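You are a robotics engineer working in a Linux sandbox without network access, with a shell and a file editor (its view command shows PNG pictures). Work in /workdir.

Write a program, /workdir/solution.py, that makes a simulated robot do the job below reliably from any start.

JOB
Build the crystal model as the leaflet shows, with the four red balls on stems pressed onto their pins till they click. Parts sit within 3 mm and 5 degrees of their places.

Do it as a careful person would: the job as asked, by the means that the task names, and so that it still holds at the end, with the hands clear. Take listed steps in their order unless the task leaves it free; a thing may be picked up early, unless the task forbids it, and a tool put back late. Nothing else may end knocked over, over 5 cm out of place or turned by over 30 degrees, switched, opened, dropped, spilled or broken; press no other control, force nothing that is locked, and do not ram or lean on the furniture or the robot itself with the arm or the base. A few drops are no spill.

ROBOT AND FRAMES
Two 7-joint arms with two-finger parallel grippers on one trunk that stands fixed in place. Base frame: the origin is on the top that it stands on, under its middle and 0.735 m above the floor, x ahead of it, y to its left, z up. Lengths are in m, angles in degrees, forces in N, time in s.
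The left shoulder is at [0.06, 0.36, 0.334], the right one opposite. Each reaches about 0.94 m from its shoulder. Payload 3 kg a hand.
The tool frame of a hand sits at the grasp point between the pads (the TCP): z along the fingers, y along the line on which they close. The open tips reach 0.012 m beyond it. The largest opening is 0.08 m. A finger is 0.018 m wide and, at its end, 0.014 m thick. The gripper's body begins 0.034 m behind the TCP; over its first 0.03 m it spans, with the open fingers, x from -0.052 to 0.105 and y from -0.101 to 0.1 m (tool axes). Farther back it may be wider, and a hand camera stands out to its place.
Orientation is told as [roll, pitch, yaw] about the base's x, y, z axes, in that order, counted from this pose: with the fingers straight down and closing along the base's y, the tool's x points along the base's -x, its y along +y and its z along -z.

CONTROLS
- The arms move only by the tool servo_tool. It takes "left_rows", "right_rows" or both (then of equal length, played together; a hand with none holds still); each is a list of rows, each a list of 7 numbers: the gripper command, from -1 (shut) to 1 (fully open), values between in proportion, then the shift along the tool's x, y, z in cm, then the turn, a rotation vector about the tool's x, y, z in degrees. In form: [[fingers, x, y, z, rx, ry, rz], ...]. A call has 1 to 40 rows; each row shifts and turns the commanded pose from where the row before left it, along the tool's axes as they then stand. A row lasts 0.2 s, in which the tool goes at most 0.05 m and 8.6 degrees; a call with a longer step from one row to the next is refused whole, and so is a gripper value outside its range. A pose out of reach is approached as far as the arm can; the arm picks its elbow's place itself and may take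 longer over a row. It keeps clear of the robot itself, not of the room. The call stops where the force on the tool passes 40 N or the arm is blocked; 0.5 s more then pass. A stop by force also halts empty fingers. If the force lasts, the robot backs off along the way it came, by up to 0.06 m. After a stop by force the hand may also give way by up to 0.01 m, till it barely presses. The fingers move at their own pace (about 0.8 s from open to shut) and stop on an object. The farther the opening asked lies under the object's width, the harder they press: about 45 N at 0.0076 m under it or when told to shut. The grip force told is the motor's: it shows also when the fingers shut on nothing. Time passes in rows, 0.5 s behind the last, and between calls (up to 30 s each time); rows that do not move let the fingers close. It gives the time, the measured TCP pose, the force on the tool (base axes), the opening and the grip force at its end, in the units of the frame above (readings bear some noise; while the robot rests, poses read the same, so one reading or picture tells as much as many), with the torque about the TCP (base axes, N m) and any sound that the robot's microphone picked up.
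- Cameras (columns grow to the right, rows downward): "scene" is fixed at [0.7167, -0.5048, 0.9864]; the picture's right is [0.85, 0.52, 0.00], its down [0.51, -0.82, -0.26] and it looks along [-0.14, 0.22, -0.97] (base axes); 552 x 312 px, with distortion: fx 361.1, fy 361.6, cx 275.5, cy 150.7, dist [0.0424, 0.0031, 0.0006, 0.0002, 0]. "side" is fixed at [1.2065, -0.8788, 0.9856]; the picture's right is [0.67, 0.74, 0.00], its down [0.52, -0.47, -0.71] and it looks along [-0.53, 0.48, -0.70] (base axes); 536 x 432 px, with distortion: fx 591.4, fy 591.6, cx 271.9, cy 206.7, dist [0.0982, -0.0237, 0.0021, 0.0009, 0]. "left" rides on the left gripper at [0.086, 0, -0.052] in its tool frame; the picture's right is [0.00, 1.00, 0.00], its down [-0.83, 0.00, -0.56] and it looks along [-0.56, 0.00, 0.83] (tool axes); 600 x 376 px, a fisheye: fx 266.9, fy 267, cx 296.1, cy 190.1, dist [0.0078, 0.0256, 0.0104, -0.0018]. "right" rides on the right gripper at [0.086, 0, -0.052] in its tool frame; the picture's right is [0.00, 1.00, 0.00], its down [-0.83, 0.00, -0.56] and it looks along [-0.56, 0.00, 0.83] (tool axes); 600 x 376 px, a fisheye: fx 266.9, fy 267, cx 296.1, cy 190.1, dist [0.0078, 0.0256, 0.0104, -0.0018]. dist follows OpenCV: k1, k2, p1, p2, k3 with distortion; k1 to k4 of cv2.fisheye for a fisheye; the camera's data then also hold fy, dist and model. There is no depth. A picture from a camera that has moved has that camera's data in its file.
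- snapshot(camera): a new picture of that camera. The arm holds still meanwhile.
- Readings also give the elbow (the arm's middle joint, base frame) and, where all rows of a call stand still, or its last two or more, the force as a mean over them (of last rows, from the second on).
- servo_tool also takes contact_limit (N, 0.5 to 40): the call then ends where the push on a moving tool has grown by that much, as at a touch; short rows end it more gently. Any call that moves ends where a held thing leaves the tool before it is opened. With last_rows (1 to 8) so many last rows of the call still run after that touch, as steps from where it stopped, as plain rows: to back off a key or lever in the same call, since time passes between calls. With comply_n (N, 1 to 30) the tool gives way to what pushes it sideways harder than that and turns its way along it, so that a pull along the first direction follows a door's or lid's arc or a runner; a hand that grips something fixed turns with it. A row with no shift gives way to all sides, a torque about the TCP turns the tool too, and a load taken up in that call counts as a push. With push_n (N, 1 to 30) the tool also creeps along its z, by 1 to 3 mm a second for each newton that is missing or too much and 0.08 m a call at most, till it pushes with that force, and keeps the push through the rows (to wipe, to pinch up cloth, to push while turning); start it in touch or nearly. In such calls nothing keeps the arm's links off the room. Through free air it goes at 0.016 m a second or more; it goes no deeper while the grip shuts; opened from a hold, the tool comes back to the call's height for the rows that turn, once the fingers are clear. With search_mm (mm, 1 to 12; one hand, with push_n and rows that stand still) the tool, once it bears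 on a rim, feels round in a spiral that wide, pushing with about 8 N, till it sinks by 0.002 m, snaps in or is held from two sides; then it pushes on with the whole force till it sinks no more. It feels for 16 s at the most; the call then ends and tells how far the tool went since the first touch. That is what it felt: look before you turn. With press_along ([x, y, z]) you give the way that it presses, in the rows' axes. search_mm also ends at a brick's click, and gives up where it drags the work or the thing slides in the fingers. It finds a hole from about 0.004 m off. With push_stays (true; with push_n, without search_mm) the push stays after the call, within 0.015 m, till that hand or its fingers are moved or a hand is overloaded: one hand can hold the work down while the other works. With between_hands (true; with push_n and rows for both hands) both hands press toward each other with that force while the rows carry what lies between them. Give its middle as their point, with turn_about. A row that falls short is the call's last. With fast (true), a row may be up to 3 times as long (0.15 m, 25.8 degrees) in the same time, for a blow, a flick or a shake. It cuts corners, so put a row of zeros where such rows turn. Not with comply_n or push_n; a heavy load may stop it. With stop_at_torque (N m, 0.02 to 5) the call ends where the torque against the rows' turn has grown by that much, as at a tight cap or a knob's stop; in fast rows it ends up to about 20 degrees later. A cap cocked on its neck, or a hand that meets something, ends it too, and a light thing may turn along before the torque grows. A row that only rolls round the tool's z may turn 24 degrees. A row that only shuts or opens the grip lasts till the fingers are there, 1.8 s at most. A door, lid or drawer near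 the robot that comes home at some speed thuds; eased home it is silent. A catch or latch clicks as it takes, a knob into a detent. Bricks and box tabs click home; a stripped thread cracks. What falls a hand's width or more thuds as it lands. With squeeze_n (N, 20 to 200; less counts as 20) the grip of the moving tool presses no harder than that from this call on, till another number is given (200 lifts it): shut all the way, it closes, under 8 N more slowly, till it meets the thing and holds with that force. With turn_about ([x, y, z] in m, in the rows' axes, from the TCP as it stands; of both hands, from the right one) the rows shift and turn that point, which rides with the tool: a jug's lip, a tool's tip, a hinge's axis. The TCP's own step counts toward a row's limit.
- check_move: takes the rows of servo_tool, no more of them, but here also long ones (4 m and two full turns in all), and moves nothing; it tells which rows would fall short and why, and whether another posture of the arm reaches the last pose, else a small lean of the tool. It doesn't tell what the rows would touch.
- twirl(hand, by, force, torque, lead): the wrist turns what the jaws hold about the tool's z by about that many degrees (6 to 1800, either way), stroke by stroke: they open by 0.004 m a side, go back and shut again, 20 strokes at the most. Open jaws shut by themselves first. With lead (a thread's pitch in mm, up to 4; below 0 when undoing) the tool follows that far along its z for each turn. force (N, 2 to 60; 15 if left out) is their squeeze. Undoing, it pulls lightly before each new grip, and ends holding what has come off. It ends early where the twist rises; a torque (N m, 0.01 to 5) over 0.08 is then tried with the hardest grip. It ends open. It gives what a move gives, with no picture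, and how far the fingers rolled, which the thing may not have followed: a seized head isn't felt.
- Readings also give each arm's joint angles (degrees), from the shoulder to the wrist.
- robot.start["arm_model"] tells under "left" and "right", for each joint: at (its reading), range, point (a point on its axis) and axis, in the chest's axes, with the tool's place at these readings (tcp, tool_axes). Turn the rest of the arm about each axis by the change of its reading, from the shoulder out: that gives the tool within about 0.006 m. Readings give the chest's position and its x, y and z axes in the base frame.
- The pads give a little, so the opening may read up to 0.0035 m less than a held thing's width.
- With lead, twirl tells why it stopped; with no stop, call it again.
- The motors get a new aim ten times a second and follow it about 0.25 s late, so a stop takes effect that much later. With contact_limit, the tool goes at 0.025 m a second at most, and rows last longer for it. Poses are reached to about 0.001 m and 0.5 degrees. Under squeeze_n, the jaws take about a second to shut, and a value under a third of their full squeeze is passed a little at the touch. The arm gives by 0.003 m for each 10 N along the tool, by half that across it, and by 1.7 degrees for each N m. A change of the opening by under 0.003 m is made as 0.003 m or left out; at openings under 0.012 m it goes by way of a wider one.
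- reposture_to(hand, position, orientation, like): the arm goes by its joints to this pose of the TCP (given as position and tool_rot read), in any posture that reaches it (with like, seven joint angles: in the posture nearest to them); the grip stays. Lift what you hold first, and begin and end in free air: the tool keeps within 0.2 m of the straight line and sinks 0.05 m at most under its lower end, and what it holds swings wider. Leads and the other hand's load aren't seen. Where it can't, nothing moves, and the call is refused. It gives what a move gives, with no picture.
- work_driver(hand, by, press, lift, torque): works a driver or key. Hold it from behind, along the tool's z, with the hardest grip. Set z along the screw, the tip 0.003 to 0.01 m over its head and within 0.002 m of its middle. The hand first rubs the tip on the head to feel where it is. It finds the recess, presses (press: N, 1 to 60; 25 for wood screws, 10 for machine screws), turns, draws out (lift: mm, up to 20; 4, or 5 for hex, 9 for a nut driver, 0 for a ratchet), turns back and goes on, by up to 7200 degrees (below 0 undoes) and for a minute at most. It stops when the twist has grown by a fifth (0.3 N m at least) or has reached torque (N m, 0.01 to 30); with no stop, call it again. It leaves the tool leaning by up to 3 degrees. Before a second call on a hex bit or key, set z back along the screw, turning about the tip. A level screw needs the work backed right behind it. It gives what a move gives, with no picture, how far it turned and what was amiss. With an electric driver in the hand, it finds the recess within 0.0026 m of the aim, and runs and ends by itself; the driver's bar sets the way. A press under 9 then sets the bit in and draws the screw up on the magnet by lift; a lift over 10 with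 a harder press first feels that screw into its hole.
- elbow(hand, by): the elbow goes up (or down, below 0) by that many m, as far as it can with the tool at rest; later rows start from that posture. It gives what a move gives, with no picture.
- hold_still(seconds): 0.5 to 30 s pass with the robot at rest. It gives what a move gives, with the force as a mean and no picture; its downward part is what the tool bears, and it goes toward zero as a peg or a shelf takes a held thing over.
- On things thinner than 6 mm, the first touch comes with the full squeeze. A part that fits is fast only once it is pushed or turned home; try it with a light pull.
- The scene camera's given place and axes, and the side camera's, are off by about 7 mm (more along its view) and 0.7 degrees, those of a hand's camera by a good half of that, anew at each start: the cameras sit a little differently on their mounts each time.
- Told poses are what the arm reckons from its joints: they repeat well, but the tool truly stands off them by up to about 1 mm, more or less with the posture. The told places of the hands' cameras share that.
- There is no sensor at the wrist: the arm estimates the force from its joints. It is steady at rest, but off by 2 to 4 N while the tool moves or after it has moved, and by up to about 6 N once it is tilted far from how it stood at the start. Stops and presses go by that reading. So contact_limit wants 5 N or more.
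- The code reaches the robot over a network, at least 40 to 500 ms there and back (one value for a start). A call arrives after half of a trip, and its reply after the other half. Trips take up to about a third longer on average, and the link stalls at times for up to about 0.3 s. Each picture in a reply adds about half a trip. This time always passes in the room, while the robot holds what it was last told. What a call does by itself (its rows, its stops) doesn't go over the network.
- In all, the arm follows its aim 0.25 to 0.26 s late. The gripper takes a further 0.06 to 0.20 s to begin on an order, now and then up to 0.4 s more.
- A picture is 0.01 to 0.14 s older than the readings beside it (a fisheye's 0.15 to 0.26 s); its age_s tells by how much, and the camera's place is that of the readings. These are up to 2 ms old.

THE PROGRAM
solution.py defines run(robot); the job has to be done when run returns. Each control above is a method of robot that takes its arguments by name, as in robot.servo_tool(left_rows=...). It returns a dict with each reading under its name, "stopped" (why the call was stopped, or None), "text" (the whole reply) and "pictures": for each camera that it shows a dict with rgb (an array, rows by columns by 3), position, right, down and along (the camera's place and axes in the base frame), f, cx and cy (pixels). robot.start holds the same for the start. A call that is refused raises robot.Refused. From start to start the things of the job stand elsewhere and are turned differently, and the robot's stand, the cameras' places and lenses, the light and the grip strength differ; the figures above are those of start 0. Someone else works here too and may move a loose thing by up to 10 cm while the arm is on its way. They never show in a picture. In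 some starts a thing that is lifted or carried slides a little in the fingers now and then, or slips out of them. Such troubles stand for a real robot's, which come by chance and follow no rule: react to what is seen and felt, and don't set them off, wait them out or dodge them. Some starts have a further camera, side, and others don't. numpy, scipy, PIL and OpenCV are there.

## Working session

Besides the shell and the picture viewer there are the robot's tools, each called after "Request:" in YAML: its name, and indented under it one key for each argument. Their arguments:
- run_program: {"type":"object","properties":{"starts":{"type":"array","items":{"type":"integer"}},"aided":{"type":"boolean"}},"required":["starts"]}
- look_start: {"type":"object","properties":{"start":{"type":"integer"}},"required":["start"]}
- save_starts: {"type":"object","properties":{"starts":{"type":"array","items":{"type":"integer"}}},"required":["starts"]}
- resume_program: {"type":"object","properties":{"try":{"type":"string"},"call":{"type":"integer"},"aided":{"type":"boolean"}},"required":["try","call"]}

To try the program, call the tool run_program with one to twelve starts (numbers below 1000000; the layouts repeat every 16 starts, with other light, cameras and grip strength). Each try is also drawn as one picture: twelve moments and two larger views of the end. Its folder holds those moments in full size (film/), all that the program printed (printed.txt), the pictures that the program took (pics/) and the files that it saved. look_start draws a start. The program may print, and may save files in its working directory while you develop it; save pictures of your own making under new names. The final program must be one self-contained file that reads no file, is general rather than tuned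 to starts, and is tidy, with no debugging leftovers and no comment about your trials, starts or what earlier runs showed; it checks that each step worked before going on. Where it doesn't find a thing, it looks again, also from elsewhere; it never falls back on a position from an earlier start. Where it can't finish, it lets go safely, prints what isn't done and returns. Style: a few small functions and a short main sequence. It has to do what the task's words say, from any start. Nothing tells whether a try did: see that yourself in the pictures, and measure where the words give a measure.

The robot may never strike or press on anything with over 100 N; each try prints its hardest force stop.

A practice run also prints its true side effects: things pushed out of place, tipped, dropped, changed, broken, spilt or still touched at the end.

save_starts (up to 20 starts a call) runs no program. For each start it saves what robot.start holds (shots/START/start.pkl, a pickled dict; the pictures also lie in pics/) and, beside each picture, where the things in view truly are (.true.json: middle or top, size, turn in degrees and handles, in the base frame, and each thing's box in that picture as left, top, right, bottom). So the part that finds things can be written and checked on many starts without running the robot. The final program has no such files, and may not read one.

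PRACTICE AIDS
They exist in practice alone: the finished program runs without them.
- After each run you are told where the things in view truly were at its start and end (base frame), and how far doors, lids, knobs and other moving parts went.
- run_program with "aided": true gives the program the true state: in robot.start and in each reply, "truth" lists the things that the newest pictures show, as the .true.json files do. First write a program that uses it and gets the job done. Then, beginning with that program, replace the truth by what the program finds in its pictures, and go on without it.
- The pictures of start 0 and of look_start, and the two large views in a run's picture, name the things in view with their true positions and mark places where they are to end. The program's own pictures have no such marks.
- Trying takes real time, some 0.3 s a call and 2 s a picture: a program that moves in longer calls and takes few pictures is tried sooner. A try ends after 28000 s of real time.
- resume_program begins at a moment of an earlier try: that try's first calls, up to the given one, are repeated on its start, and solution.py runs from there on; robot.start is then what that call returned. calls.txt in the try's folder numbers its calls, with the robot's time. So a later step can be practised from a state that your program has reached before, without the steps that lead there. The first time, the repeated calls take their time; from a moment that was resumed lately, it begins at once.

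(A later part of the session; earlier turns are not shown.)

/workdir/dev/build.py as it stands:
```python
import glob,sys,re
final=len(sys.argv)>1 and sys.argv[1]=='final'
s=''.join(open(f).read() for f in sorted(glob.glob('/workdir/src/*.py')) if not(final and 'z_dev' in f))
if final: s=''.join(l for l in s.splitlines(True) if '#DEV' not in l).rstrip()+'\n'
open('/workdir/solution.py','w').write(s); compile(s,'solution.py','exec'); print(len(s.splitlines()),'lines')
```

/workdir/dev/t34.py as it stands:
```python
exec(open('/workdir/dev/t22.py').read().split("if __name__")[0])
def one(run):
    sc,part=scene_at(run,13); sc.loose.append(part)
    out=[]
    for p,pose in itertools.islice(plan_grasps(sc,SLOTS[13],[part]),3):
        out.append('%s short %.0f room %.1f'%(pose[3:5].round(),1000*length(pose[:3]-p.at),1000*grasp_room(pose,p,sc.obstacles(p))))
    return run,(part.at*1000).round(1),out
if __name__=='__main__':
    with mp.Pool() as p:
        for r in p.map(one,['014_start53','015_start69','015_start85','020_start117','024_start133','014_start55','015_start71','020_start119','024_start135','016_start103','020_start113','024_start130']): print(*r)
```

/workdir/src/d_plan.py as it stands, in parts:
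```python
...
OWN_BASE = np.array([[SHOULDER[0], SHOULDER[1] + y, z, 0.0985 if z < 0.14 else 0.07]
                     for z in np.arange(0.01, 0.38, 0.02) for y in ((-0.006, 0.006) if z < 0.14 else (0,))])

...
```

```bash
cd /workdir; sed -i 's/for y in ((-0.006, 0.006) if z < 0.14 else (0,))\])/for y in (-0.006, 0.006)])/' src/d_plan.py; grep -n -A1 "^OWN_BASE" src/d_plan.py; python3 dev/t34.py | cut -c1-120; python3 dev/build.py
```

```text
23:OWN_BASE = np.array([[SHOULDER[0], SHOULDER[1] + y, z, 0.0985 if z < 0.14 else 0.07]
24-                     for z in np.arange(0.01, 0.38, 0.02) for y in (-0.006, 0.006)])
014_start53 [ 168.2 -360.7   66. ] ['[-0. 65.] short 9 room 4.0', '[-0. 70.] short 9 room 4.3', '[-0. 60.] short 9 room 
015_start69 [ 167.7 -361.2   66. ] ['[-1. 70.] short 9 room 3.9', '[-1. 65.] short 9 room 3.5', '[-1. 60.] short 9 room 
015_start85 [ 168.7 -360.7   66. ] ['[-0. 65.] short 9 room 4.5', '[-0. 70.] short 9 room 4.9', '[-0. 60.] short 9 room 
020_start117 [ 168.6 -361.8   66. ] ['[-1. 65.] short 9 room 4.4', '[-1. 70.] short 9 room 4.7', '[-1. 60.] short 9 room
024_start133 [ 169.2 -360.5   66. ] ['[-0. 65.] short 9 room 5.0', '[-0. 55.] short 9 room 4.4', '[-0. 60.] short 9 room
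014_start55 [ 168.7 -321.1   66. ] ['[20. 55.] short 6 room 5.7', '[20. 60.] short 6 room 6.0', '[20. 65.] short 6 room 
015_start71 [ 167.1 -321.9   66. ] ['[20. 65.] short 6 room 4.5', '[20. 55.] short 6 room 4.0', '[20. 70.] short 6 room 
020_start119 [ 168.4 -321.6   66. ] ['[20. 55.] short 6 room 5.2', '[20. 60.] short 6 room 5.5', '[20. 65.] short 6 room
024_start135 [ 168.2 -321.7   66. ] ['[20. 55.] short 6 room 5.1', '[20. 60.] short 6 room 5.3', '[20. 65.] short 6 room
016_start103 [ 168.5 -320.9   66. ] ['[20. 55.] short 6 room 5.6', '[20. 60.] short 6 room 5.8', '[20. 65.] short 6 room
020_start113 [ 184.3 -326.3   66. ] ['[15. 55.] short 0 room 13.6', '[ 0. 55.] short 0 room 10.4', '[15. 60.] short 0 ro
024_start130 [ 188.4 -349.    66. ] ['[ 5. 55.] short 0 room 14.7', '[-10.  55.] short 0 room 9.8', '[20. 55.] short 0 r
1434 lines
```

Request:
run_program:
  starts: [129,135,136,137,138,139,140,141,142,143,144,146]

```text
start 129: the program ran to its end; ended at 780 s after 397 calls; force stops 0; side effects: none; picture: runs/027_start129/film.png
truly, at the start (base frame, m): strontium ball middle [0.687, -0.373, 0.027], turned 1.0 degrees; spacer tube middle [0.185, -0.326, 0.044], turned 9.0 degrees; strontium ball middle [0.685, -0.301, 0.027], turned 1.0 degrees; strontium ball middle [0.759, -0.371, 0.027], turned 1.0 degrees; spacer tube middle [0.234, -0.318, 0.044], turned 9.0 degrees; strontium ball middle [0.757, -0.299, 0.027], turned 1.0 degrees; strontium ball middle [0.831, -0.369, 0.027], turned 1.0 degrees; spacer tube middle [0.331, -0.303, 0.044], turned 9.0 degrees; strontium ball middle [0.829, -0.297, 0.027], turned 1.0 degrees; strontium ball middle [0.903, -0.368, 0.027], turned 1.0 degrees; spacer tube middle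 [0.379, -0.295, 0.044], turned 9.0 degrees; strontium ball middle [0.901, -0.296, 0.027], turned 1.0 degrees; oxygen ball middle [0.683, -0.229, 0.022], turned 1.0 degrees; oxygen ball middle [0.755, -0.227, 0.022], turned 1.0 degrees; titanium ball middle [0.282, -0.311, 0.049], turned 9.0 degrees; oxygen stem middle [0.176, -0.247, 0.053], turned 99.0 degrees
truly, at the end (base frame, m): strontium ball middle [0.605, -0.294, 0.041], turned -14.0 degrees; spacer tube middle [0.605, -0.295, 0.096], turned -7.0 degrees; strontium ball middle [0.496, -0.185, 0.041], turned 29.0 degrees; strontium ball middle [0.605, -0.184, 0.041], turned 17.0 degrees; spacer tube middle [0.495, -0.294, 0.096], turned 35.0 degrees; strontium ball middle [0.495, -0.295, 0.041], turned 10.0 degrees; strontium ball middle [0.495, -0.185, 0.151], turned 17.0 degrees; spacer tube middle [0.605, -0.184, 0.096], turned 43.0 degrees; strontium ball middle [0.496, -0.295, 0.151], turned 12.0 degrees; strontium ball middle [0.605, -0.185, 0.151], turned -88.0 degrees; spacer tube middle [0.495, -0.186, 0.096], turned 27.0 degrees; strontium ball middle [0.606, -0.295, 0.151], turned -93.0 degrees; oxygen ball middle [0.55, -0.239, 0.151], turned -101.0 degrees; oxygen ball middle [0.551, -0.24, 0.041], turned 38.0 degrees; titanium ball middle [0.55, -0.239, 0.096], turned 74.0 degrees; oxygen stem middle [0.55, -0.295, 0.067], turned -35.0 degrees

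start 135: the program ran to its end; ended at 1198 s after 619 calls; force stops 0; side effects: none; picture: runs/027_start135/film.png
truly, at the start (base frame, m): strontium ball middle [0.72, -0.294, 0.027], turned -2.0 degrees; spacer tube middle [0.168, -0.322, 0.044], turned -6.0 degrees; strontium ball middle [0.723, -0.222, 0.027], turned -2.0 degrees; strontium ball middle [0.792, -0.296, 0.027], turned -2.0 degrees; spacer tube middle [0.217, -0.326, 0.044], turned -6.0 degrees; strontium ball middle [0.795, -0.224, 0.027], turned -2.0 degrees; strontium ball middle [0.864, -0.298, 0.027], turned -2.0 degrees; spacer tube middle [0.315, -0.336, 0.044], turned -6.0 degrees; strontium ball middle [0.867, -0.226, 0.027], turned -2.0 degrees; strontium ball middle [0.936, -0.301, 0.027], turned -2.0 degrees; spacer tube middle [0.363, -0.34, 0.044], turned -6.0 degrees; strontium ball middle [0.939, -0.229, 0.027], turned -2.0 degrees; oxygen ball middle [0.725, -0.15, 0.022], turned -2.0 degrees; oxygen ball middle [0.797, -0.152, 0.022], turned -2.0 degrees; titanium ball middle [0.266, -0.331, 0.049], turned -6.0 degrees; oxygen stem middle [0.179, -0.242, 0.053], turned 84.0 degrees
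truly, at the end (base frame, m): strontium ball middle [0.495, -0.184, 0.041], turned 4.0 degrees; spacer tube middle [0.605, -0.295, 0.096], turned -25.0 degrees; strontium ball middle [0.606, -0.184, 0.041], turned 16.0 degrees; strontium ball middle [0.495, -0.295, 0.041], turned 5.0 degrees; spacer tube middle [0.496, -0.295, 0.096], turned 77.0 degrees; strontium ball middle [0.605, -0.295, 0.041], turned 19.0 degrees; strontium ball middle [0.496, -0.185, 0.151], turned -66.0 degrees; spacer tube middle [0.605, -0.185, 0.096], turned 4.0 degrees; strontium ball middle [0.495, -0.294, 0.151], turned -102.0 degrees; strontium ball middle [0.605, -0.294, 0.151], turned -126.0 degrees; spacer tube middle [0.496, -0.185, 0.096], turned 15.0 degrees; strontium ball middle [0.606, -0.184, 0.151], turned -131.0 degrees; oxygen ball middle [0.55, -0.239, 0.041], turned -3.0 degrees; oxygen ball middle [0.55, -0.24, 0.151], turned 3.0 degrees; titanium ball middle [0.55, -0.24, 0.096], turned 60.0 degrees; oxygen stem middle [0.605, -0.24, 0.067], turned 39.0 degrees
Setback: the red ball on a stem has to be gripped another way.
Setback: the red ball on a stem has to be gripped another way.
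Setback: the arm did not get where it was sent (out of reach).
Setback: the hand could not be lifted clear.

start 136: the program ran to its end; ended at 1189 s after 620 calls; force stops 0; side effects: none; picture: runs/027_start136/film.png
truly, at the start (base frame, m): strontium ball middle [0.722, -0.36, 0.027], turned 11.0 degrees; spacer tube middle [0.219, -0.245, 0.044], turned 6.0 degrees; strontium ball middle [0.708, -0.29, 0.027], turned 11.0 degrees; strontium ball middle [0.792, -0.346, 0.027], turned 11.0 degrees; spacer tube middle [0.268, -0.241, 0.044], turned 6.0 degrees; strontium ball middle [0.778, -0.276, 0.027], turned 11.0 degrees; strontium ball middle [0.863, -0.332, 0.027], turned 11.0 degrees; spacer tube middle [0.365, -0.231, 0.044], turned 6.0 degrees; strontium ball middle [0.849, -0.262, 0.027], turned 11.0 degrees; strontium ball middle [0.934, -0.318, 0.027], turned 11.0 degrees; spacer tube middle [0.414, -0.227, 0.044], turned 6.0 degrees; strontium ball middle [0.919, -0.247, 0.027], turned 11.0 degrees; oxygen ball middle [0.694, -0.219, 0.022], turned 11.0 degrees; oxygen ball middle [0.764, -0.205, 0.022], turned 11.0 degrees; titanium ball middle [0.316, -0.236, 0.049], turned 6.0 degrees; oxygen stem middle [0.214, -0.166, 0.053], turned 96.0 degrees
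truly, at the end (base frame, m): strontium ball middle [0.495, -0.185, 0.041], turned 25.0 degrees; spacer tube middle [0.606, -0.295, 0.096], turned 18.0 degrees; strontium ball middle [0.605, -0.295, 0.041], turned 53.0 degrees; strontium ball middle [0.496, -0.295, 0.041], turned 24.0 degrees; spacer tube middle [0.495, -0.295, 0.096], turned 22.0 degrees; strontium ball middle [0.606, -0.185, 0.041], turned 20.0 degrees; strontium ball middle [0.495, -0.295, 0.151], turned -66.0 degrees; spacer tube middle [0.605, -0.185, 0.096], turned 36.0 degrees; strontium ball middle [0.495, -0.185, 0.151], turned -72.0 degrees; strontium ball middle [0.605, -0.185, 0.151], turned -97.0 degrees; spacer tube middle [0.495, -0.184, 0.096], turned 48.0 degrees; strontium ball middle [0.605, -0.295, 0.151], turned -102.0 degrees; oxygen ball middle [0.551, -0.24, 0.041], turned -31.0 degrees; oxygen ball middle [0.55, -0.24, 0.151], turned 27.0 degrees; titanium ball middle [0.55, -0.24, 0.096], turned 25.0 degrees; oxygen stem middle [0.605, -0.24, 0.067], turned 74.0 degrees
Setback: the green ball is not in the fingers.
Setback: the green ball is not in the fingers.
Setback: the red ball on a stem has to be gripped another way.
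Setback: the red ball on a stem is not in the fingers.

start 137: the program ran to its end; ended at 868 s after 448 calls; force stops 0; side effects: none; picture: runs/027_start137/film.png
truly, at the start (base frame, m): strontium ball middle [0.722, -0.396, 0.027], turned 4.0 degrees; spacer tube middle [0.176, -0.263, 0.044], turned -24.0 degrees; strontium ball middle [0.717, -0.324, 0.027], turned 4.0 degrees; strontium ball middle [0.793, -0.391, 0.027], turned 4.0 degrees; spacer tube middle [0.221, -0.283, 0.044], turned -24.0 degrees; strontium ball middle [0.789, -0.32, 0.027], turned 4.0 degrees; strontium ball middle [0.865, -0.387, 0.027], turned 4.0 degrees; spacer tube middle [0.31, -0.322, 0.044], turned -24.0 degrees; strontium ball middle [0.86, -0.315, 0.027], turned 4.0 degrees; strontium ball middle [0.937, -0.382, 0.027], turned 4.0 degrees; spacer tube middle [0.355, -0.342, 0.044], turned -24.0 degrees; strontium ball middle [0.932, -0.31, 0.027], turned 4.0 degrees; oxygen ball middle [0.712, -0.253, 0.022], turned 4.0 degrees; oxygen ball middle [0.784, -0.248, 0.022], turned 4.0 degrees; titanium ball middle [0.266, -0.302, 0.049], turned -24.0 degrees; oxygen stem middle [0.211, -0.191, 0.053], turned 66.0 degrees
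truly, at the end (base frame, m): strontium ball middle [0.605, -0.185, 0.041], turned 21.0 degrees; spacer tube middle [0.605, -0.295, 0.096], turned -15.0 degrees; strontium ball middle [0.496, -0.185, 0.041], turned 16.0 degrees; strontium ball middle [0.496, -0.295, 0.041], turned 22.0 degrees; spacer tube middle [0.495, -0.294, 0.096], turned -4.0 degrees; strontium ball middle [0.605, -0.294, 0.041], turned 102.0 degrees; strontium ball middle [0.496, -0.295, 0.151], turned -70.0 degrees; spacer tube middle [0.605, -0.185, 0.096], turned -5.0 degrees; strontium ball middle [0.495, -0.185, 0.151], turned -60.0 degrees; strontium ball middle [0.606, -0.185, 0.151], turned -115.0 degrees; spacer tube middle [0.495, -0.185, 0.096], turned 4.0 degrees; strontium ball middle [0.606, -0.295, 0.151], turned -88.0 degrees; oxygen ball middle [0.55, -0.24, 0.151], turned 99.0 degrees; oxygen ball middle [0.549, -0.24, 0.041], turned 34.0 degrees; titanium ball middle [0.551, -0.239, 0.096], turned -22.0 degrees; oxygen stem middle [0.55, -0.295, 0.067], turned -57.0 degrees
Setback: the green ball is not in the fingers.

start 138: the program ran to its end; ended at 826 s after 403 calls; force stops 0; side effects: none; picture: runs/027_start138/film.png
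truly, at the start (base frame, m): strontium ball middle [0.7, -0.373, 0.027], turned 2.0 degrees; spacer tube middle [0.17, -0.274, 0.044], turned -25.0 degrees; strontium ball middle [0.698, -0.301, 0.027], turned 2.0 degrees; strontium ball middle [0.772, -0.37, 0.027], turned 2.0 degrees; spacer tube middle [0.214, -0.295, 0.044], turned -25.0 degrees; strontium ball middle [0.77, -0.298, 0.027], turned 2.0 degrees; strontium ball middle [0.844, -0.367, 0.027], turned 2.0 degrees; spacer tube middle [0.303, -0.336, 0.044], turned -25.0 degrees; strontium ball middle [0.842, -0.295, 0.027], turned 2.0 degrees; strontium ball middle [0.916, -0.365, 0.027], turned 2.0 degrees; spacer tube middle [0.347, -0.357, 0.044], turned -25.0 degrees; strontium ball middle [0.914, -0.293, 0.027], turned 2.0 degrees; oxygen ball middle [0.695, -0.229, 0.022], turned 2.0 degrees; oxygen ball middle [0.767, -0.226, 0.022], turned 2.0 degrees; titanium ball middle [0.258, -0.316, 0.049], turned -25.0 degrees; oxygen stem middle [0.206, -0.203, 0.053], turned 65.0 degrees
truly, at the end (base frame, m): strontium ball middle [0.606, -0.295, 0.041], turned 19.0 degrees; spacer tube middle [0.605, -0.295, 0.096], turned -63.0 degrees; strontium ball middle [0.495, -0.185, 0.041], turned 11.0 degrees; strontium ball middle [0.605, -0.184, 0.041], turned 19.0 degrees; spacer tube middle [0.496, -0.294, 0.096], turned 30.0 degrees; strontium ball middle [0.496, -0.295, 0.041], turned 11.0 degrees; strontium ball middle [0.496, -0.185, 0.151], turned 18.0 degrees; spacer tube middle [0.605, -0.185, 0.096], turned 1.0 degrees; strontium ball middle [0.495, -0.295, 0.151], turned 12.0 degrees; strontium ball middle [0.605, -0.186, 0.151], turned -87.0 degrees; spacer tube middle [0.495, -0.185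, 0.096], turned 11.0 degrees; strontium ball middle [0.605, -0.295, 0.151], turned -93.0 degrees; oxygen ball middle [0.551, -0.24, 0.151], turned -99.0 degrees; oxygen ball middle [0.55, -0.24, 0.041], turned 24.0 degrees; titanium ball middle [0.551, -0.24, 0.096], turned -22.0 degrees; oxygen stem middle [0.55, -0.295, 0.067], turned -72.0 degrees

start 139: the program ran to its end; ended at 806 s after 416 calls; force stops 0; side effects: none; picture: runs/027_start139/film.png
truly, at the start (base frame, m): strontium ball middle [0.72, -0.326, 0.027], turned 8.0 degrees; spacer tube middle [0.199, -0.3, 0.044], turned 23.0 degrees; strontium ball middle [0.709, -0.255, 0.027], turned 8.0 degrees; strontium ball middle [0.791, -0.316, 0.027], turned 8.0 degrees; spacer tube middle [0.244, -0.281, 0.044], turned 23.0 degrees; strontium ball middle [0.781, -0.245, 0.027], turned 8.0 degrees; strontium ball middle [0.862, -0.306, 0.027], turned 8.0 degrees; spacer tube middle [0.334, -0.243, 0.044], turned 23.0 degrees; strontium ball middle [0.852, -0.234, 0.027], turned 8.0 degrees; strontium ball middle [0.933, -0.295, 0.027], turned 8.0 degrees; spacer tube middle [0.38, -0.224, 0.044], turned 23.0 degrees; strontium ball middle [0.923, -0.224, 0.027], turned 8.0 degrees; oxygen ball middle [0.699, -0.183, 0.022], turned 8.0 degrees; oxygen ball middle [0.77, -0.173, 0.022], turned 8.0 degrees; titanium ball middle [0.289, -0.262, 0.049], turned 23.0 degrees; oxygen stem middle [0.171, -0.225, 0.053], turned 113.0 degrees
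truly, at the end (base frame, m): strontium ball middle [0.496, -0.184, 0.041], turned 20.0 degrees; spacer tube middle [0.606, -0.295, 0.096], turned 42.0 degrees; strontium ball middle [0.605, -0.185, 0.041], turned 29.0 degrees; strontium ball middle [0.605, -0.294, 0.041], turned 20.0 degrees; spacer tube middle [0.495, -0.295, 0.096], turned 29.0 degrees; strontium ball middle [0.496, -0.294, 0.041], turned 14.0 degrees; strontium ball middle [0.496, -0.295, 0.151], turned -70.0 degrees; spacer tube middle [0.605, -0.184, 0.096], turned 45.0 degrees; strontium ball middle [0.495, -0.185, 0.151], turned -61.0 degrees; strontium ball middle [0.605, -0.185, 0.151], turned -101.0 degrees; spacer tube middle [0.495, -0.185, 0.096], turned 45.0 degrees; strontium ball middle [0.606, -0.295, 0.151], turned -106.0 degrees; oxygen ball middle [0.551, -0.24, 0.041], turned 22.0 degrees; oxygen ball middle [0.55, -0.24, 0.151], turned 24.0 degrees; titanium ball middle [0.551, -0.24, 0.096], turned 11.0 degrees; oxygen stem middle [0.55, -0.295, 0.067], turned -27.0 degrees

start 140: the program ran to its end; ended at 828 s after 397 calls; force stops 0; side effects: none; picture: runs/027_start140/film.png
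truly, at the start (base frame, m): strontium ball middle [0.717, -0.313, 0.027], turned -20.0 degrees; spacer tube middle [0.193, -0.278, 0.044], turned -26.0 degrees; strontium ball middle [0.742, -0.246, 0.027], turned -20.0 degrees; strontium ball middle [0.785, -0.338, 0.027], turned -20.0 degrees; spacer tube middle [0.237, -0.3, 0.044], turned -26.0 degrees; strontium ball middle [0.809, -0.27, 0.027], turned -20.0 degrees; strontium ball middle [0.852, -0.363, 0.027], turned -20.0 degrees; spacer tube middle [0.325, -0.342, 0.044], turned -26.0 degrees; strontium ball middle [0.877, -0.295, 0.027], turned -20.0 degrees; strontium ball middle [0.92, -0.387, 0.027], turned -20.0 degrees; spacer tube middle [0.37, -0.363, 0.044], turned -26.0 degrees; strontium ball middle [0.945, -0.319, 0.027], turned -20.0 degrees; oxygen ball middle [0.766, -0.178, 0.022], turned -20.0 degrees; oxygen ball middle [0.834, -0.203, 0.022], turned -20.0 degrees; titanium ball middle [0.281, -0.321, 0.049], turned -26.0 degrees; oxygen stem middle [0.23, -0.207, 0.053], turned 64.0 degrees
truly, at the end (base frame, m): strontium ball middle [0.495, -0.185, 0.041], turned 5.0 degrees; spacer tube middle [0.606, -0.295, 0.096], turned -25.0 degrees; strontium ball middle [0.605, -0.185, 0.041], turned 17.0 degrees; strontium ball middle [0.495, -0.294, 0.041], turned 8.0 degrees; spacer tube middle [0.495, -0.295, 0.096], turned 4.0 degrees; strontium ball middle [0.605, -0.295, 0.041], turned 4.0 degrees; strontium ball middle [0.495, -0.185, 0.151], turned 10.0 degrees; spacer tube middle [0.605, -0.185, 0.096], turned -15.0 degrees; strontium ball middle [0.496, -0.295, 0.151], turned -114.0 degrees; strontium ball middle [0.606, -0.295, 0.151], turned -107.0 degrees; spacer tube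 middle [0.495, -0.184, 0.096], turned 5.0 degrees; strontium ball middle [0.605, -0.185, 0.151], turned -142.0 degrees; oxygen ball middle [0.55, -0.24, 0.041], turned 12.0 degrees; oxygen ball middle [0.551, -0.24, 0.151], turned -1.0 degrees; titanium ball middle [0.55, -0.24, 0.096], turned -19.0 degrees; oxygen stem middle [0.55, -0.295, 0.067], turned -67.0 degrees

start 141: the program ran to its end; ended at 824 s after 395 calls; force stops 0; side effects: none; picture: runs/027_start141/film.png
truly, at the start (base frame, m): strontium ball middle [0.691, -0.382, 0.027], turned 2.0 degrees; spacer tube middle [0.211, -0.268, 0.044], turned -2.0 degrees; strontium ball middle [0.688, -0.31, 0.027], turned 2.0 degrees; strontium ball middle [0.762, -0.38, 0.027], turned 2.0 degrees; spacer tube middle [0.26, -0.27, 0.044], turned -2.0 degrees; strontium ball middle [0.76, -0.308, 0.027], turned 2.0 degrees; strontium ball middle [0.834, -0.377, 0.027], turned 2.0 degrees; spacer tube middle [0.358, -0.273, 0.044], turned -2.0 degrees; strontium ball middle [0.832, -0.305, 0.027], turned 2.0 degrees; strontium ball middle [0.906, -0.374, 0.027], turned 2.0 degrees; spacer tube middle [0.407, -0.274, 0.044], turned -2.0 degrees; strontium ball middle [0.904, -0.302, 0.027], turned 2.0 degrees; oxygen ball middle [0.685, -0.238, 0.022], turned 2.0 degrees; oxygen ball middle [0.757, -0.236, 0.022], turned 2.0 degrees; titanium ball middle [0.309, -0.271, 0.049], turned -2.0 degrees; oxygen stem middle [0.217, -0.188, 0.053], turned 88.0 degrees
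truly, at the end (base frame, m): strontium ball middle [0.606, -0.295, 0.041], turned 20.0 degrees; spacer tube middle [0.606, -0.295, 0.096], turned 9.0 degrees; strontium ball middle [0.495, -0.185, 0.041], turned 29.0 degrees; strontium ball middle [0.496, -0.295, 0.041], turned 19.0 degrees; spacer tube middle [0.495, -0.295, 0.096], turned 19.0 degrees; strontium ball middle [0.606, -0.185, 0.041], turned 12.0 degrees; strontium ball middle [0.495, -0.294, 0.151], turned 19.0 degrees; spacer tube middle [0.605, -0.185, 0.096], turned 12.0 degrees; strontium ball middle [0.495, -0.185, 0.151], turned 13.0 degrees; strontium ball middle [0.605, -0.185, 0.151], turned -102.0 degrees; spacer tube middle [0.495, -0.186, 0.096], turned 10.0 degrees; strontium ball middle [0.605, -0.295, 0.151], turned -91.0 degrees; oxygen ball middle [0.551, -0.24, 0.151], turned -99.0 degrees; oxygen ball middle [0.55, -0.24, 0.041], turned 22.0 degrees; titanium ball middle [0.55, -0.24, 0.096], turned 9.0 degrees; oxygen stem middle [0.55, -0.295, 0.067], turned -34.0 degrees

start 142: the program ran to its end; ended at 763 s after 394 calls; force stops 0; side effects: none; picture: runs/027_start142/film.png
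truly, at the start (base frame, m): strontium ball middle [0.742, -0.362, 0.027], turned 19.0 degrees; spacer tube middle [0.219, -0.251, 0.044], turned 5.0 degrees; strontium ball middle [0.718, -0.294, 0.027], turned 19.0 degrees; strontium ball middle [0.81, -0.338, 0.027], turned 19.0 degrees; spacer tube middle [0.268, -0.247, 0.044], turned 5.0 degrees; strontium ball middle [0.786, -0.27, 0.027], turned 19.0 degrees; strontium ball middle [0.878, -0.314, 0.027], turned 19.0 degrees; spacer tube middle [0.366, -0.239, 0.044], turned 5.0 degrees; strontium ball middle [0.854, -0.246, 0.027], turned 19.0 degrees; strontium ball middle [0.946, -0.29, 0.027], turned 19.0 degrees; spacer tube middle [0.415, -0.234, 0.044], turned 5.0 degrees; strontium ball middle [0.922, -0.222, 0.027], turned 19.0 degrees; oxygen ball middle [0.694, -0.226, 0.022], turned 19.0 degrees; oxygen ball middle [0.762, -0.202, 0.022], turned 19.0 degrees; titanium ball middle [0.317, -0.243, 0.049], turned 5.0 degrees; oxygen stem middle [0.216, -0.171, 0.053], turned 95.0 degrees
truly, at the end (base frame, m): strontium ball middle [0.605, -0.185, 0.041], turned 35.0 degrees; spacer tube middle [0.605, -0.295, 0.096], turned 1.0 degrees; strontium ball middle [0.495, -0.185, 0.041], turned 14.0 degrees; strontium ball middle [0.606, -0.294, 0.041], turned 32.0 degrees; spacer tube middle [0.495, -0.295, 0.096], turned 19.0 degrees; strontium ball middle [0.495, -0.295, 0.041], turned 27.0 degrees; strontium ball middle [0.495, -0.295, 0.151], turned -74.0 degrees; spacer tube middle [0.605, -0.185, 0.096], turned 13.0 degrees; strontium ball middle [0.496, -0.185, 0.151], turned -64.0 degrees; strontium ball middle [0.605, -0.185, 0.151], turned -106.0 degrees; spacer tube middle [0.496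, -0.185, 0.096], turned 45.0 degrees; strontium ball middle [0.605, -0.295, 0.151], turned -95.0 degrees; oxygen ball middle [0.55, -0.24, 0.041], turned -6.0 degrees; oxygen ball middle [0.55, -0.24, 0.151], turned 36.0 degrees; titanium ball middle [0.551, -0.24, 0.096], turned 41.0 degrees; oxygen stem middle [0.55, -0.295, 0.067], turned -46.0 degrees

start 143: the program ran to its end; ended at 1350 s after 661 calls; force stops 0; side effects: cm low3 on the floor; picture: runs/027_start143/film.png
truly, at the start (base frame, m): strontium ball middle [0.741, -0.37, 0.027], turned 6.0 degrees; spacer tube middle [0.205, -0.361, 0.044], turned -3.0 degrees; strontium ball middle [0.733, -0.298, 0.027], turned 6.0 degrees; strontium ball middle [0.813, -0.362, 0.027], turned 6.0 degrees; spacer tube middle [0.254, -0.364, 0.044], turned -3.0 degrees; strontium ball middle [0.805, -0.29, 0.027], turned 6.0 degrees; strontium ball middle [0.884, -0.354, 0.027], turned 6.0 degrees; spacer tube middle [0.352, -0.369, 0.044], turned -3.0 degrees; strontium ball middle [0.876, -0.283, 0.027], turned 6.0 degrees; strontium ball middle [0.956, -0.346, 0.027], turned 6.0 degrees; spacer tube middle [0.401, -0.372, 0.044], turned -3.0 degrees; strontium ball middle [0.948, -0.275, 0.027], turned 6.0 degrees; oxygen ball middle [0.725, -0.227, 0.022], turned 6.0 degrees; oxygen ball middle [0.797, -0.219, 0.022], turned 6.0 degrees; titanium ball middle [0.303, -0.366, 0.049], turned -3.0 degrees; oxygen stem middle [0.212, -0.282, 0.053], turned 87.0 degrees
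truly, at the end (base frame, m): strontium ball middle [0.496, -0.184, 0.041], turned 23.0 degrees; spacer tube middle [0.606, -0.295, 0.096], turned 33.0 degrees; strontium ball middle [0.495, -0.295, 0.041], turned -177.0 degrees; strontium ball middle [0.605, -0.294, 0.041], turned 22.0 degrees; spacer tube middle [0.496, -0.295, 0.096], turned -2.0 degrees; strontium ball middle [0.606, -0.185, 0.041], turned 17.0 degrees; strontium ball middle [0.496, -0.295, 0.151], turned -114.0 degrees; spacer tube middle [0.605, -0.185, 0.096], turned 13.0 degrees; strontium ball middle [0.495, -0.185, 0.151], turned -89.0 degrees; strontium ball middle [0.751, -0.246, -0.714], turned 100.0 degrees; spacer tube middle [0.495, -0.185, 0.096], turned 4.0 degrees; strontium ball middle [0.605, -0.295, 0.151], turned -105.0 degrees; oxygen ball middle [0.55, -0.24, 0.041], turned 28.0 degrees; oxygen ball middle [0.551, -0.24, 0.151], turned 27.0 degrees; titanium ball middle [0.55, -0.24, 0.096], turned 14.0 degrees; oxygen stem middle [0.55, -0.295, 0.067], turned -46.0 degrees
Setback: the green ball is not in the fingers.
Setback: the green ball is not in the fingers.
Setback: no green ball is where the hand can take it.
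Setback: no green ball is where the hand can take it.
Setback: no green ball is where the hand can take it.
Setback: no green ball is where the hand can take it.
Setback: no green ball is where the hand can take it.
Setback: no green ball is where the hand can take it.
Setback: no green ball is where the hand can take it.
Setback: no green ball is where the hand can take it.
Setback: no green ball is where the hand can take it.
Not done, since no green ball is where the hand can take it. Still to go on: green ball

start 144: the program ran to its end; ended at 716 s after 397 calls; force stops 0; side effects: none; picture: runs/027_start144/film.png
truly, at the start (base frame, m): strontium ball middle [0.689, -0.318, 0.027], turned 2.0 degrees; spacer tube middle [0.209, -0.271, 0.044], turned 5.0 degrees; strontium ball middle [0.686, -0.246, 0.027], turned 2.0 degrees; strontium ball middle [0.761, -0.315, 0.027], turned 2.0 degrees; spacer tube middle [0.258, -0.267, 0.044], turned 5.0 degrees; strontium ball middle [0.758, -0.243, 0.027], turned 2.0 degrees; strontium ball middle [0.833, -0.312, 0.027], turned 2.0 degrees; spacer tube middle [0.356, -0.258, 0.044], turned 5.0 degrees; strontium ball middle [0.83, -0.24, 0.027], turned 2.0 degrees; strontium ball middle [0.904, -0.31, 0.027], turned 2.0 degrees; spacer tube middle [0.404, -0.254, 0.044], turned 5.0 degrees; strontium ball middle [0.902, -0.238, 0.027], turned 2.0 degrees; oxygen ball middle [0.683, -0.174, 0.022], turned 2.0 degrees; oxygen ball middle [0.755, -0.171, 0.022], turned 2.0 degrees; titanium ball middle [0.307, -0.262, 0.049], turned 5.0 degrees; oxygen stem middle [0.205, -0.191, 0.053], turned 95.0 degrees
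truly, at the end (base frame, m): strontium ball middle [0.495, -0.185, 0.041], turned 103.0 degrees; spacer tube middle [0.605, -0.295, 0.096], turned 5.0 degrees; strontium ball middle [0.605, -0.184, 0.041], turned 82.0 degrees; strontium ball middle [0.495, -0.295, 0.041], turned 14.0 degrees; spacer tube middle [0.495, -0.296, 0.096], turned 11.0 degrees; strontium ball middle [0.605, -0.294, 0.041], turned 23.0 degrees; strontium ball middle [0.495, -0.185, 0.151], turned 14.0 degrees; spacer tube middle [0.606, -0.185, 0.096], turned 7.0 degrees; strontium ball middle [0.496, -0.295, 0.151], turned 24.0 degrees; strontium ball middle [0.605, -0.185, 0.151], turned -107.0 degrees; spacer tube middle [0.495, -0.185, 0.096], turned 32.0 degrees; strontium ball middle [0.605, -0.295, 0.151], turned -96.0 degrees; oxygen ball middle [0.551, -0.24, 0.151], turned 1.0 degrees; oxygen ball middle [0.551, -0.24, 0.041], turned 18.0 degrees; titanium ball middle [0.551, -0.24, 0.096], turned 13.0 degrees; oxygen stem middle [0.55, -0.295, 0.067], turned -28.0 degrees

start 146: the program ran to its end; ended at 890 s after 399 calls; force stops 0; side effects: none; picture: runs/027_start146/film.png
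truly, at the start (base frame, m): strontium ball middle [0.715, -0.335, 0.027], turned -1.0 degrees; spacer tube middle [0.187, -0.35, 0.044], turned 23.0 degrees; strontium ball middle [0.716, -0.263, 0.027], turned -1.0 degrees; strontium ball middle [0.787, -0.336, 0.027], turned -1.0 degrees; spacer tube middle [0.232, -0.331, 0.044], turned 23.0 degrees; strontium ball middle [0.788, -0.264, 0.027], turned -1.0 degrees; strontium ball middle [0.859, -0.336, 0.027], turned -1.0 degrees; spacer tube middle [0.322, -0.292, 0.044], turned 23.0 degrees; strontium ball middle [0.86, -0.264, 0.027], turned -1.0 degrees; strontium ball middle [0.931, -0.337, 0.027], turned -1.0 degrees; spacer tube middle [0.367, -0.273, 0.044], turned 23.0 degrees; strontium ball middle [0.932, -0.265, 0.027], turned -1.0 degrees; oxygen ball middle [0.717, -0.191, 0.022], turned -1.0 degrees; oxygen ball middle [0.789, -0.192, 0.022], turned -1.0 degrees; titanium ball middle [0.277, -0.311, 0.049], turned 23.0 degrees; oxygen stem middle [0.159, -0.275, 0.053], turned 113.0 degrees
truly, at the end (base frame, m): strontium ball middle [0.495, -0.184, 0.041], turned 12.0 degrees; spacer tube middle [0.606, -0.295, 0.096], turned 15.0 degrees; strontium ball middle [0.606, -0.185, 0.041], turned 23.0 degrees; strontium ball middle [0.495, -0.295, 0.041], turned 12.0 degrees; spacer tube middle [0.495, -0.296, 0.096], turned 55.0 degrees; strontium ball middle [0.606, -0.295, 0.041], turned 4.0 degrees; strontium ball middle [0.496, -0.185, 0.151], turned -63.0 degrees; spacer tube middle [0.605, -0.184, 0.096], turned 71.0 degrees; strontium ball middle [0.496, -0.295, 0.151], turned -67.0 degrees; strontium ball middle [0.605, -0.185, 0.151], turned -122.0 degrees; spacer tube middle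 [0.495, -0.185, 0.096], turned 37.0 degrees; strontium ball middle [0.606, -0.295, 0.151], turned -111.0 degrees; oxygen ball middle [0.55, -0.24, 0.041], turned 19.0 degrees; oxygen ball middle [0.55, -0.239, 0.151], turned 2.0 degrees; titanium ball middle [0.55, -0.239, 0.096], turned 70.0 degrees; oxygen stem middle [0.55, -0.295, 0.067], turned -18.0 degrees
```

```bash
cd /workdir; python3 dev/anom.py 027 | grep -v "no green ball is where\|survey 18 0"
```

```text
===== 027_start129 slots 19 real time 1.5e+03 cpu 92 | 
===== 027_start135 slots 19 real time 2.38e+03 cpu 164 | 
6 red t=246  red ball on a stem [367.4 -260.5 82.0] [47.9 -0.0 0.0] short 0 
   #30 ! parking 5.36 [722.1 -257.8 82.9] [-51.2 2.2 2.5] [0.00 0.00 1.00]
   #30 ! setback: Setback the red ball on a stem has to be gripped another way
   #30 ! survey 6 13 False
7 red t=558  red ball on a stem [241.2 -248.5 82.0] [46.6 30.0 -0.00] short 0 
   #36 ! parking 6.47 [336.0 -258.2 81.9] [-69.6 29.8 0.56] [0.00 0.00 1.00]
   #36 ! setback: Setback the red ball on a stem has to be gripped another way
   #36 ! survey 7 12 False
9 red t=748  red ball on a stem [783.4 -281.5 21.9] [121.9 -3.8 0.00] short 2.73 
   #46 ! parking 5.36 [720.9 -257.4 81.9] [-81.2 80.8 0.08] [0.00 0.00 1.00]
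   #46 ! setback: Setback the arm did not get where it was sent (out of reach)
   #46 move [520.0 -300.0 330.0] [30.0 0.0 0.0]  None None [1.7 -0.60 -0.80] [10.5 66.9 -12.3 26.5 11.9 116.4 0.20]
   #46 ! setback: Setback the hand could not be lifted clear
   #46 ! parking 5.36 [720.9 -257.4 81.9] [-81.2 80.8 0.08] [0.00 0.00 1.00]
   #46 filled 0.446
   #46 ! survey 9 10 False
17 green t=1.11e+03  green ball [936.9 -300.2 27.0] [183.9 45.0 0.00] short 6.01 
   #71 drift [3.8 11.3]
   #71 drift [3.1 6.4]
===== 027_start136 slots 19 real time 2.35e+03 cpu 186 | 
0 red t=43  red ball [694.0 -219.8 21.5] [102.5 -0.0 0.0] short 3.01 
   #3 down to 176 of 136
2 green t=128  green ball [707.9 -290.4 27.0] [51.1 -0.0 0.0] short 0 
   #8 move [707.3 -289.6 86.9] [51.4 -0.18 0.09]  stopped in row 3 the held thing left the tool; None [2.2 -1.4 0.40] [4.2 36.7 2.1 103.8 -1.7 39.4 -44.3]
   #8 ! setback: Setback the green ball is not in the fingers
   #8 ! survey 2 17 False
4 green t=263  green ball [699.4 -284.0 28.2] [-37.2 2.9 0.00] short 0 
   #16 move [605.6 -295.5 209.5] [45.0 39.2 -0.25]  stopped in row 6 the held thing left the tool; thud [1.5 -0.90 -0.10] [6.5 22.8 -0.60 100.3 3.8 60.7 36.3
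   #16 ! setback: Setback the green ball is not in the fingers
   #16 ! survey 4 15 False
7 red t=452  red ball on a stem [340.3 -153.9 82.0] [51.3 -0.0 0.0] short 0 
   #30 grip [-0.30 -0.40 -0.89] axis [-0.17 0.29 0.00] share 0.531 gap 28.8
   #34 move [494.7 -239.4 78.2] [45.0 2.8 -0.91]  None None [5.4 -1.8 24.9] [24.8 13.4 -8.7 144.6 0.20 23.7 -28.7]
   #34 ! parking 4.69 [700.4 -255.2 79.7] [-20.7 2.8 -0.82] [-0.00 -0.00 1.00]
   #34 ! setback: Setback the red ball on a stem has to be gripped another way
   #34 ! survey 7 12 False
9 red t=746  red ball on a stem [728.7 -289.3 21.8] [115.3 -25.6 0.00] short 5.46 
   #43 move [728.4 -289.5 51.8] [115.3 -25.7 -0.16]  stopped in row 6 the held thing left the tool; None [0.40 0.20 1.8] [-1.1 49.4 2.5 85.6 25.2 58.6 -130.6
   #43 ! setback: Setback the red ball on a stem is not in the fingers
   #43 ! survey 9 10 False
   #45 ! side [2.5 1.4 -2.5] axis [-0.62 2.9 -3.5] share 0.717
===== 027_start137 slots 19 real time 1.66e+03 cpu 116 | 
0 red t=44.6  red ball [785.2 -247.5 21.5] [38.8 -0.0 0.0] short 3.01 
   #3 down to 176 of 146
3 green t=160  green ball [790.0 -319.1 27.0] [48.2 -0.0 0.0] short 0 
   #11 move [788.9 -319.4 87.1] [48.2 0.14 -0.06]  stopped in row 3 the held thing left the tool; None [-1.1 -0.30 -0.50] [2.2 49.7 1.4 79.9 -1.7 50.4 -44.1]
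   #11 ! setback: Setback the green ball is not in the fingers
   #11 ! survey 3 16 False
14 red t=688  red ball [713.5 -252.3 21.5] [-35.6 -0.0 0.0] short 3.01 
   #51 down to 176 of 151
===== 027_start138 slots 19 real time 1.57e+03 cpu 97.5 | 
6 red t=270  red ball on a stem [377.6 -283.6 82.0] [28.5 -0.0 0.0] short 0 
   #20 grip [0.53 0.23 0.17] axis [-2.7 0.17 -0.02] share 0.867 gap 29
===== 027_start139 slots 19 real time 1.66e+03 cpu 98.8 | 
8 red t=349  red ball on a stem [228.8 -200.9 82.0] [58.3 50.0 0.0] short 0 
   #30 down to 110 of 96
   #31 down to 110 of 96
   #31 ! side [1.9 -2.1 -1.7] axis [2.5 0.68 3.0] share 0.767
===== 027_start140 slots 19 real time 1.55e+03 cpu 95.5 | 
===== 027_start141 slots 19 real time 1.6e+03 cpu 94.8 | 
===== 027_start142 slots 19 real time 1.5e+03 cpu 90.8 | 
16 green t=644  green ball [878.1 -314.1 27.0] [153.2 10.0 -0.00] short 0 
   #53 ! turned 0.272
18 green t=713  green ball [946.8 -290.3 27.0] [184.5 42.0 0.00] short 3.01 
   #58 drift [5.8 7.7]
1 green t=97.6  green ball [733.4 -297.0 27.0] [50.3 -0.0 0.0] short 0 
   #5 move [496.1 -183.1 207.9] [60.1 -0.11 -0.12]  stopped in row 4 the held thing left the tool; None [-1.2 -2.0 -0.70] [1.7 30.3 4.2 96.1 -2.1 53.7 -43.9
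   #5 ! setback: Setback the green ball is not in the fingers
   #5 ! survey 1 18 False
7 red t=397  red ball on a stem [338.2 -287.5 82.0] [59.6 0.00 10.0] short 0 
   #25 grip [0.57 0.12 3.4] axis [1.4 -0.30 -0.05] share 0.867 gap 29.2
10 spacer t=559  spacer tube [401.1 -370.9 66.0] [43.2 -0.0 0.0] short 0 
   #37 ! slid [0.24 0.68 -10.9] 0.328 0.688
   #37 grip [-0.38 0.34 10.8] axis [0.21 -0.62 0.00] share 0.688 gap 13.3
18 green t=840  green ball [957.1 -345.1 27.0] [181.0 42.0 0.00] short 9.02 
   #60 drift [6.5 8.4]
   #62 move [608.2 -177.1 212.3] [60.1 43.1 0.28]  stopped in row 6 the held thing left the tool; thud [-0.70 -4.9 0.60] [0.80 41.7 0.20 87.8 -0.20 8.3 -179.
   #62 ! setback: Setback the green ball is not in the fingers
===== 027_start144 slots 19 real time 1.44e+03 cpu 91.8 | 
===== 027_start146 slots 19 real time 1.66e+03 cpu 93.6 | 
```

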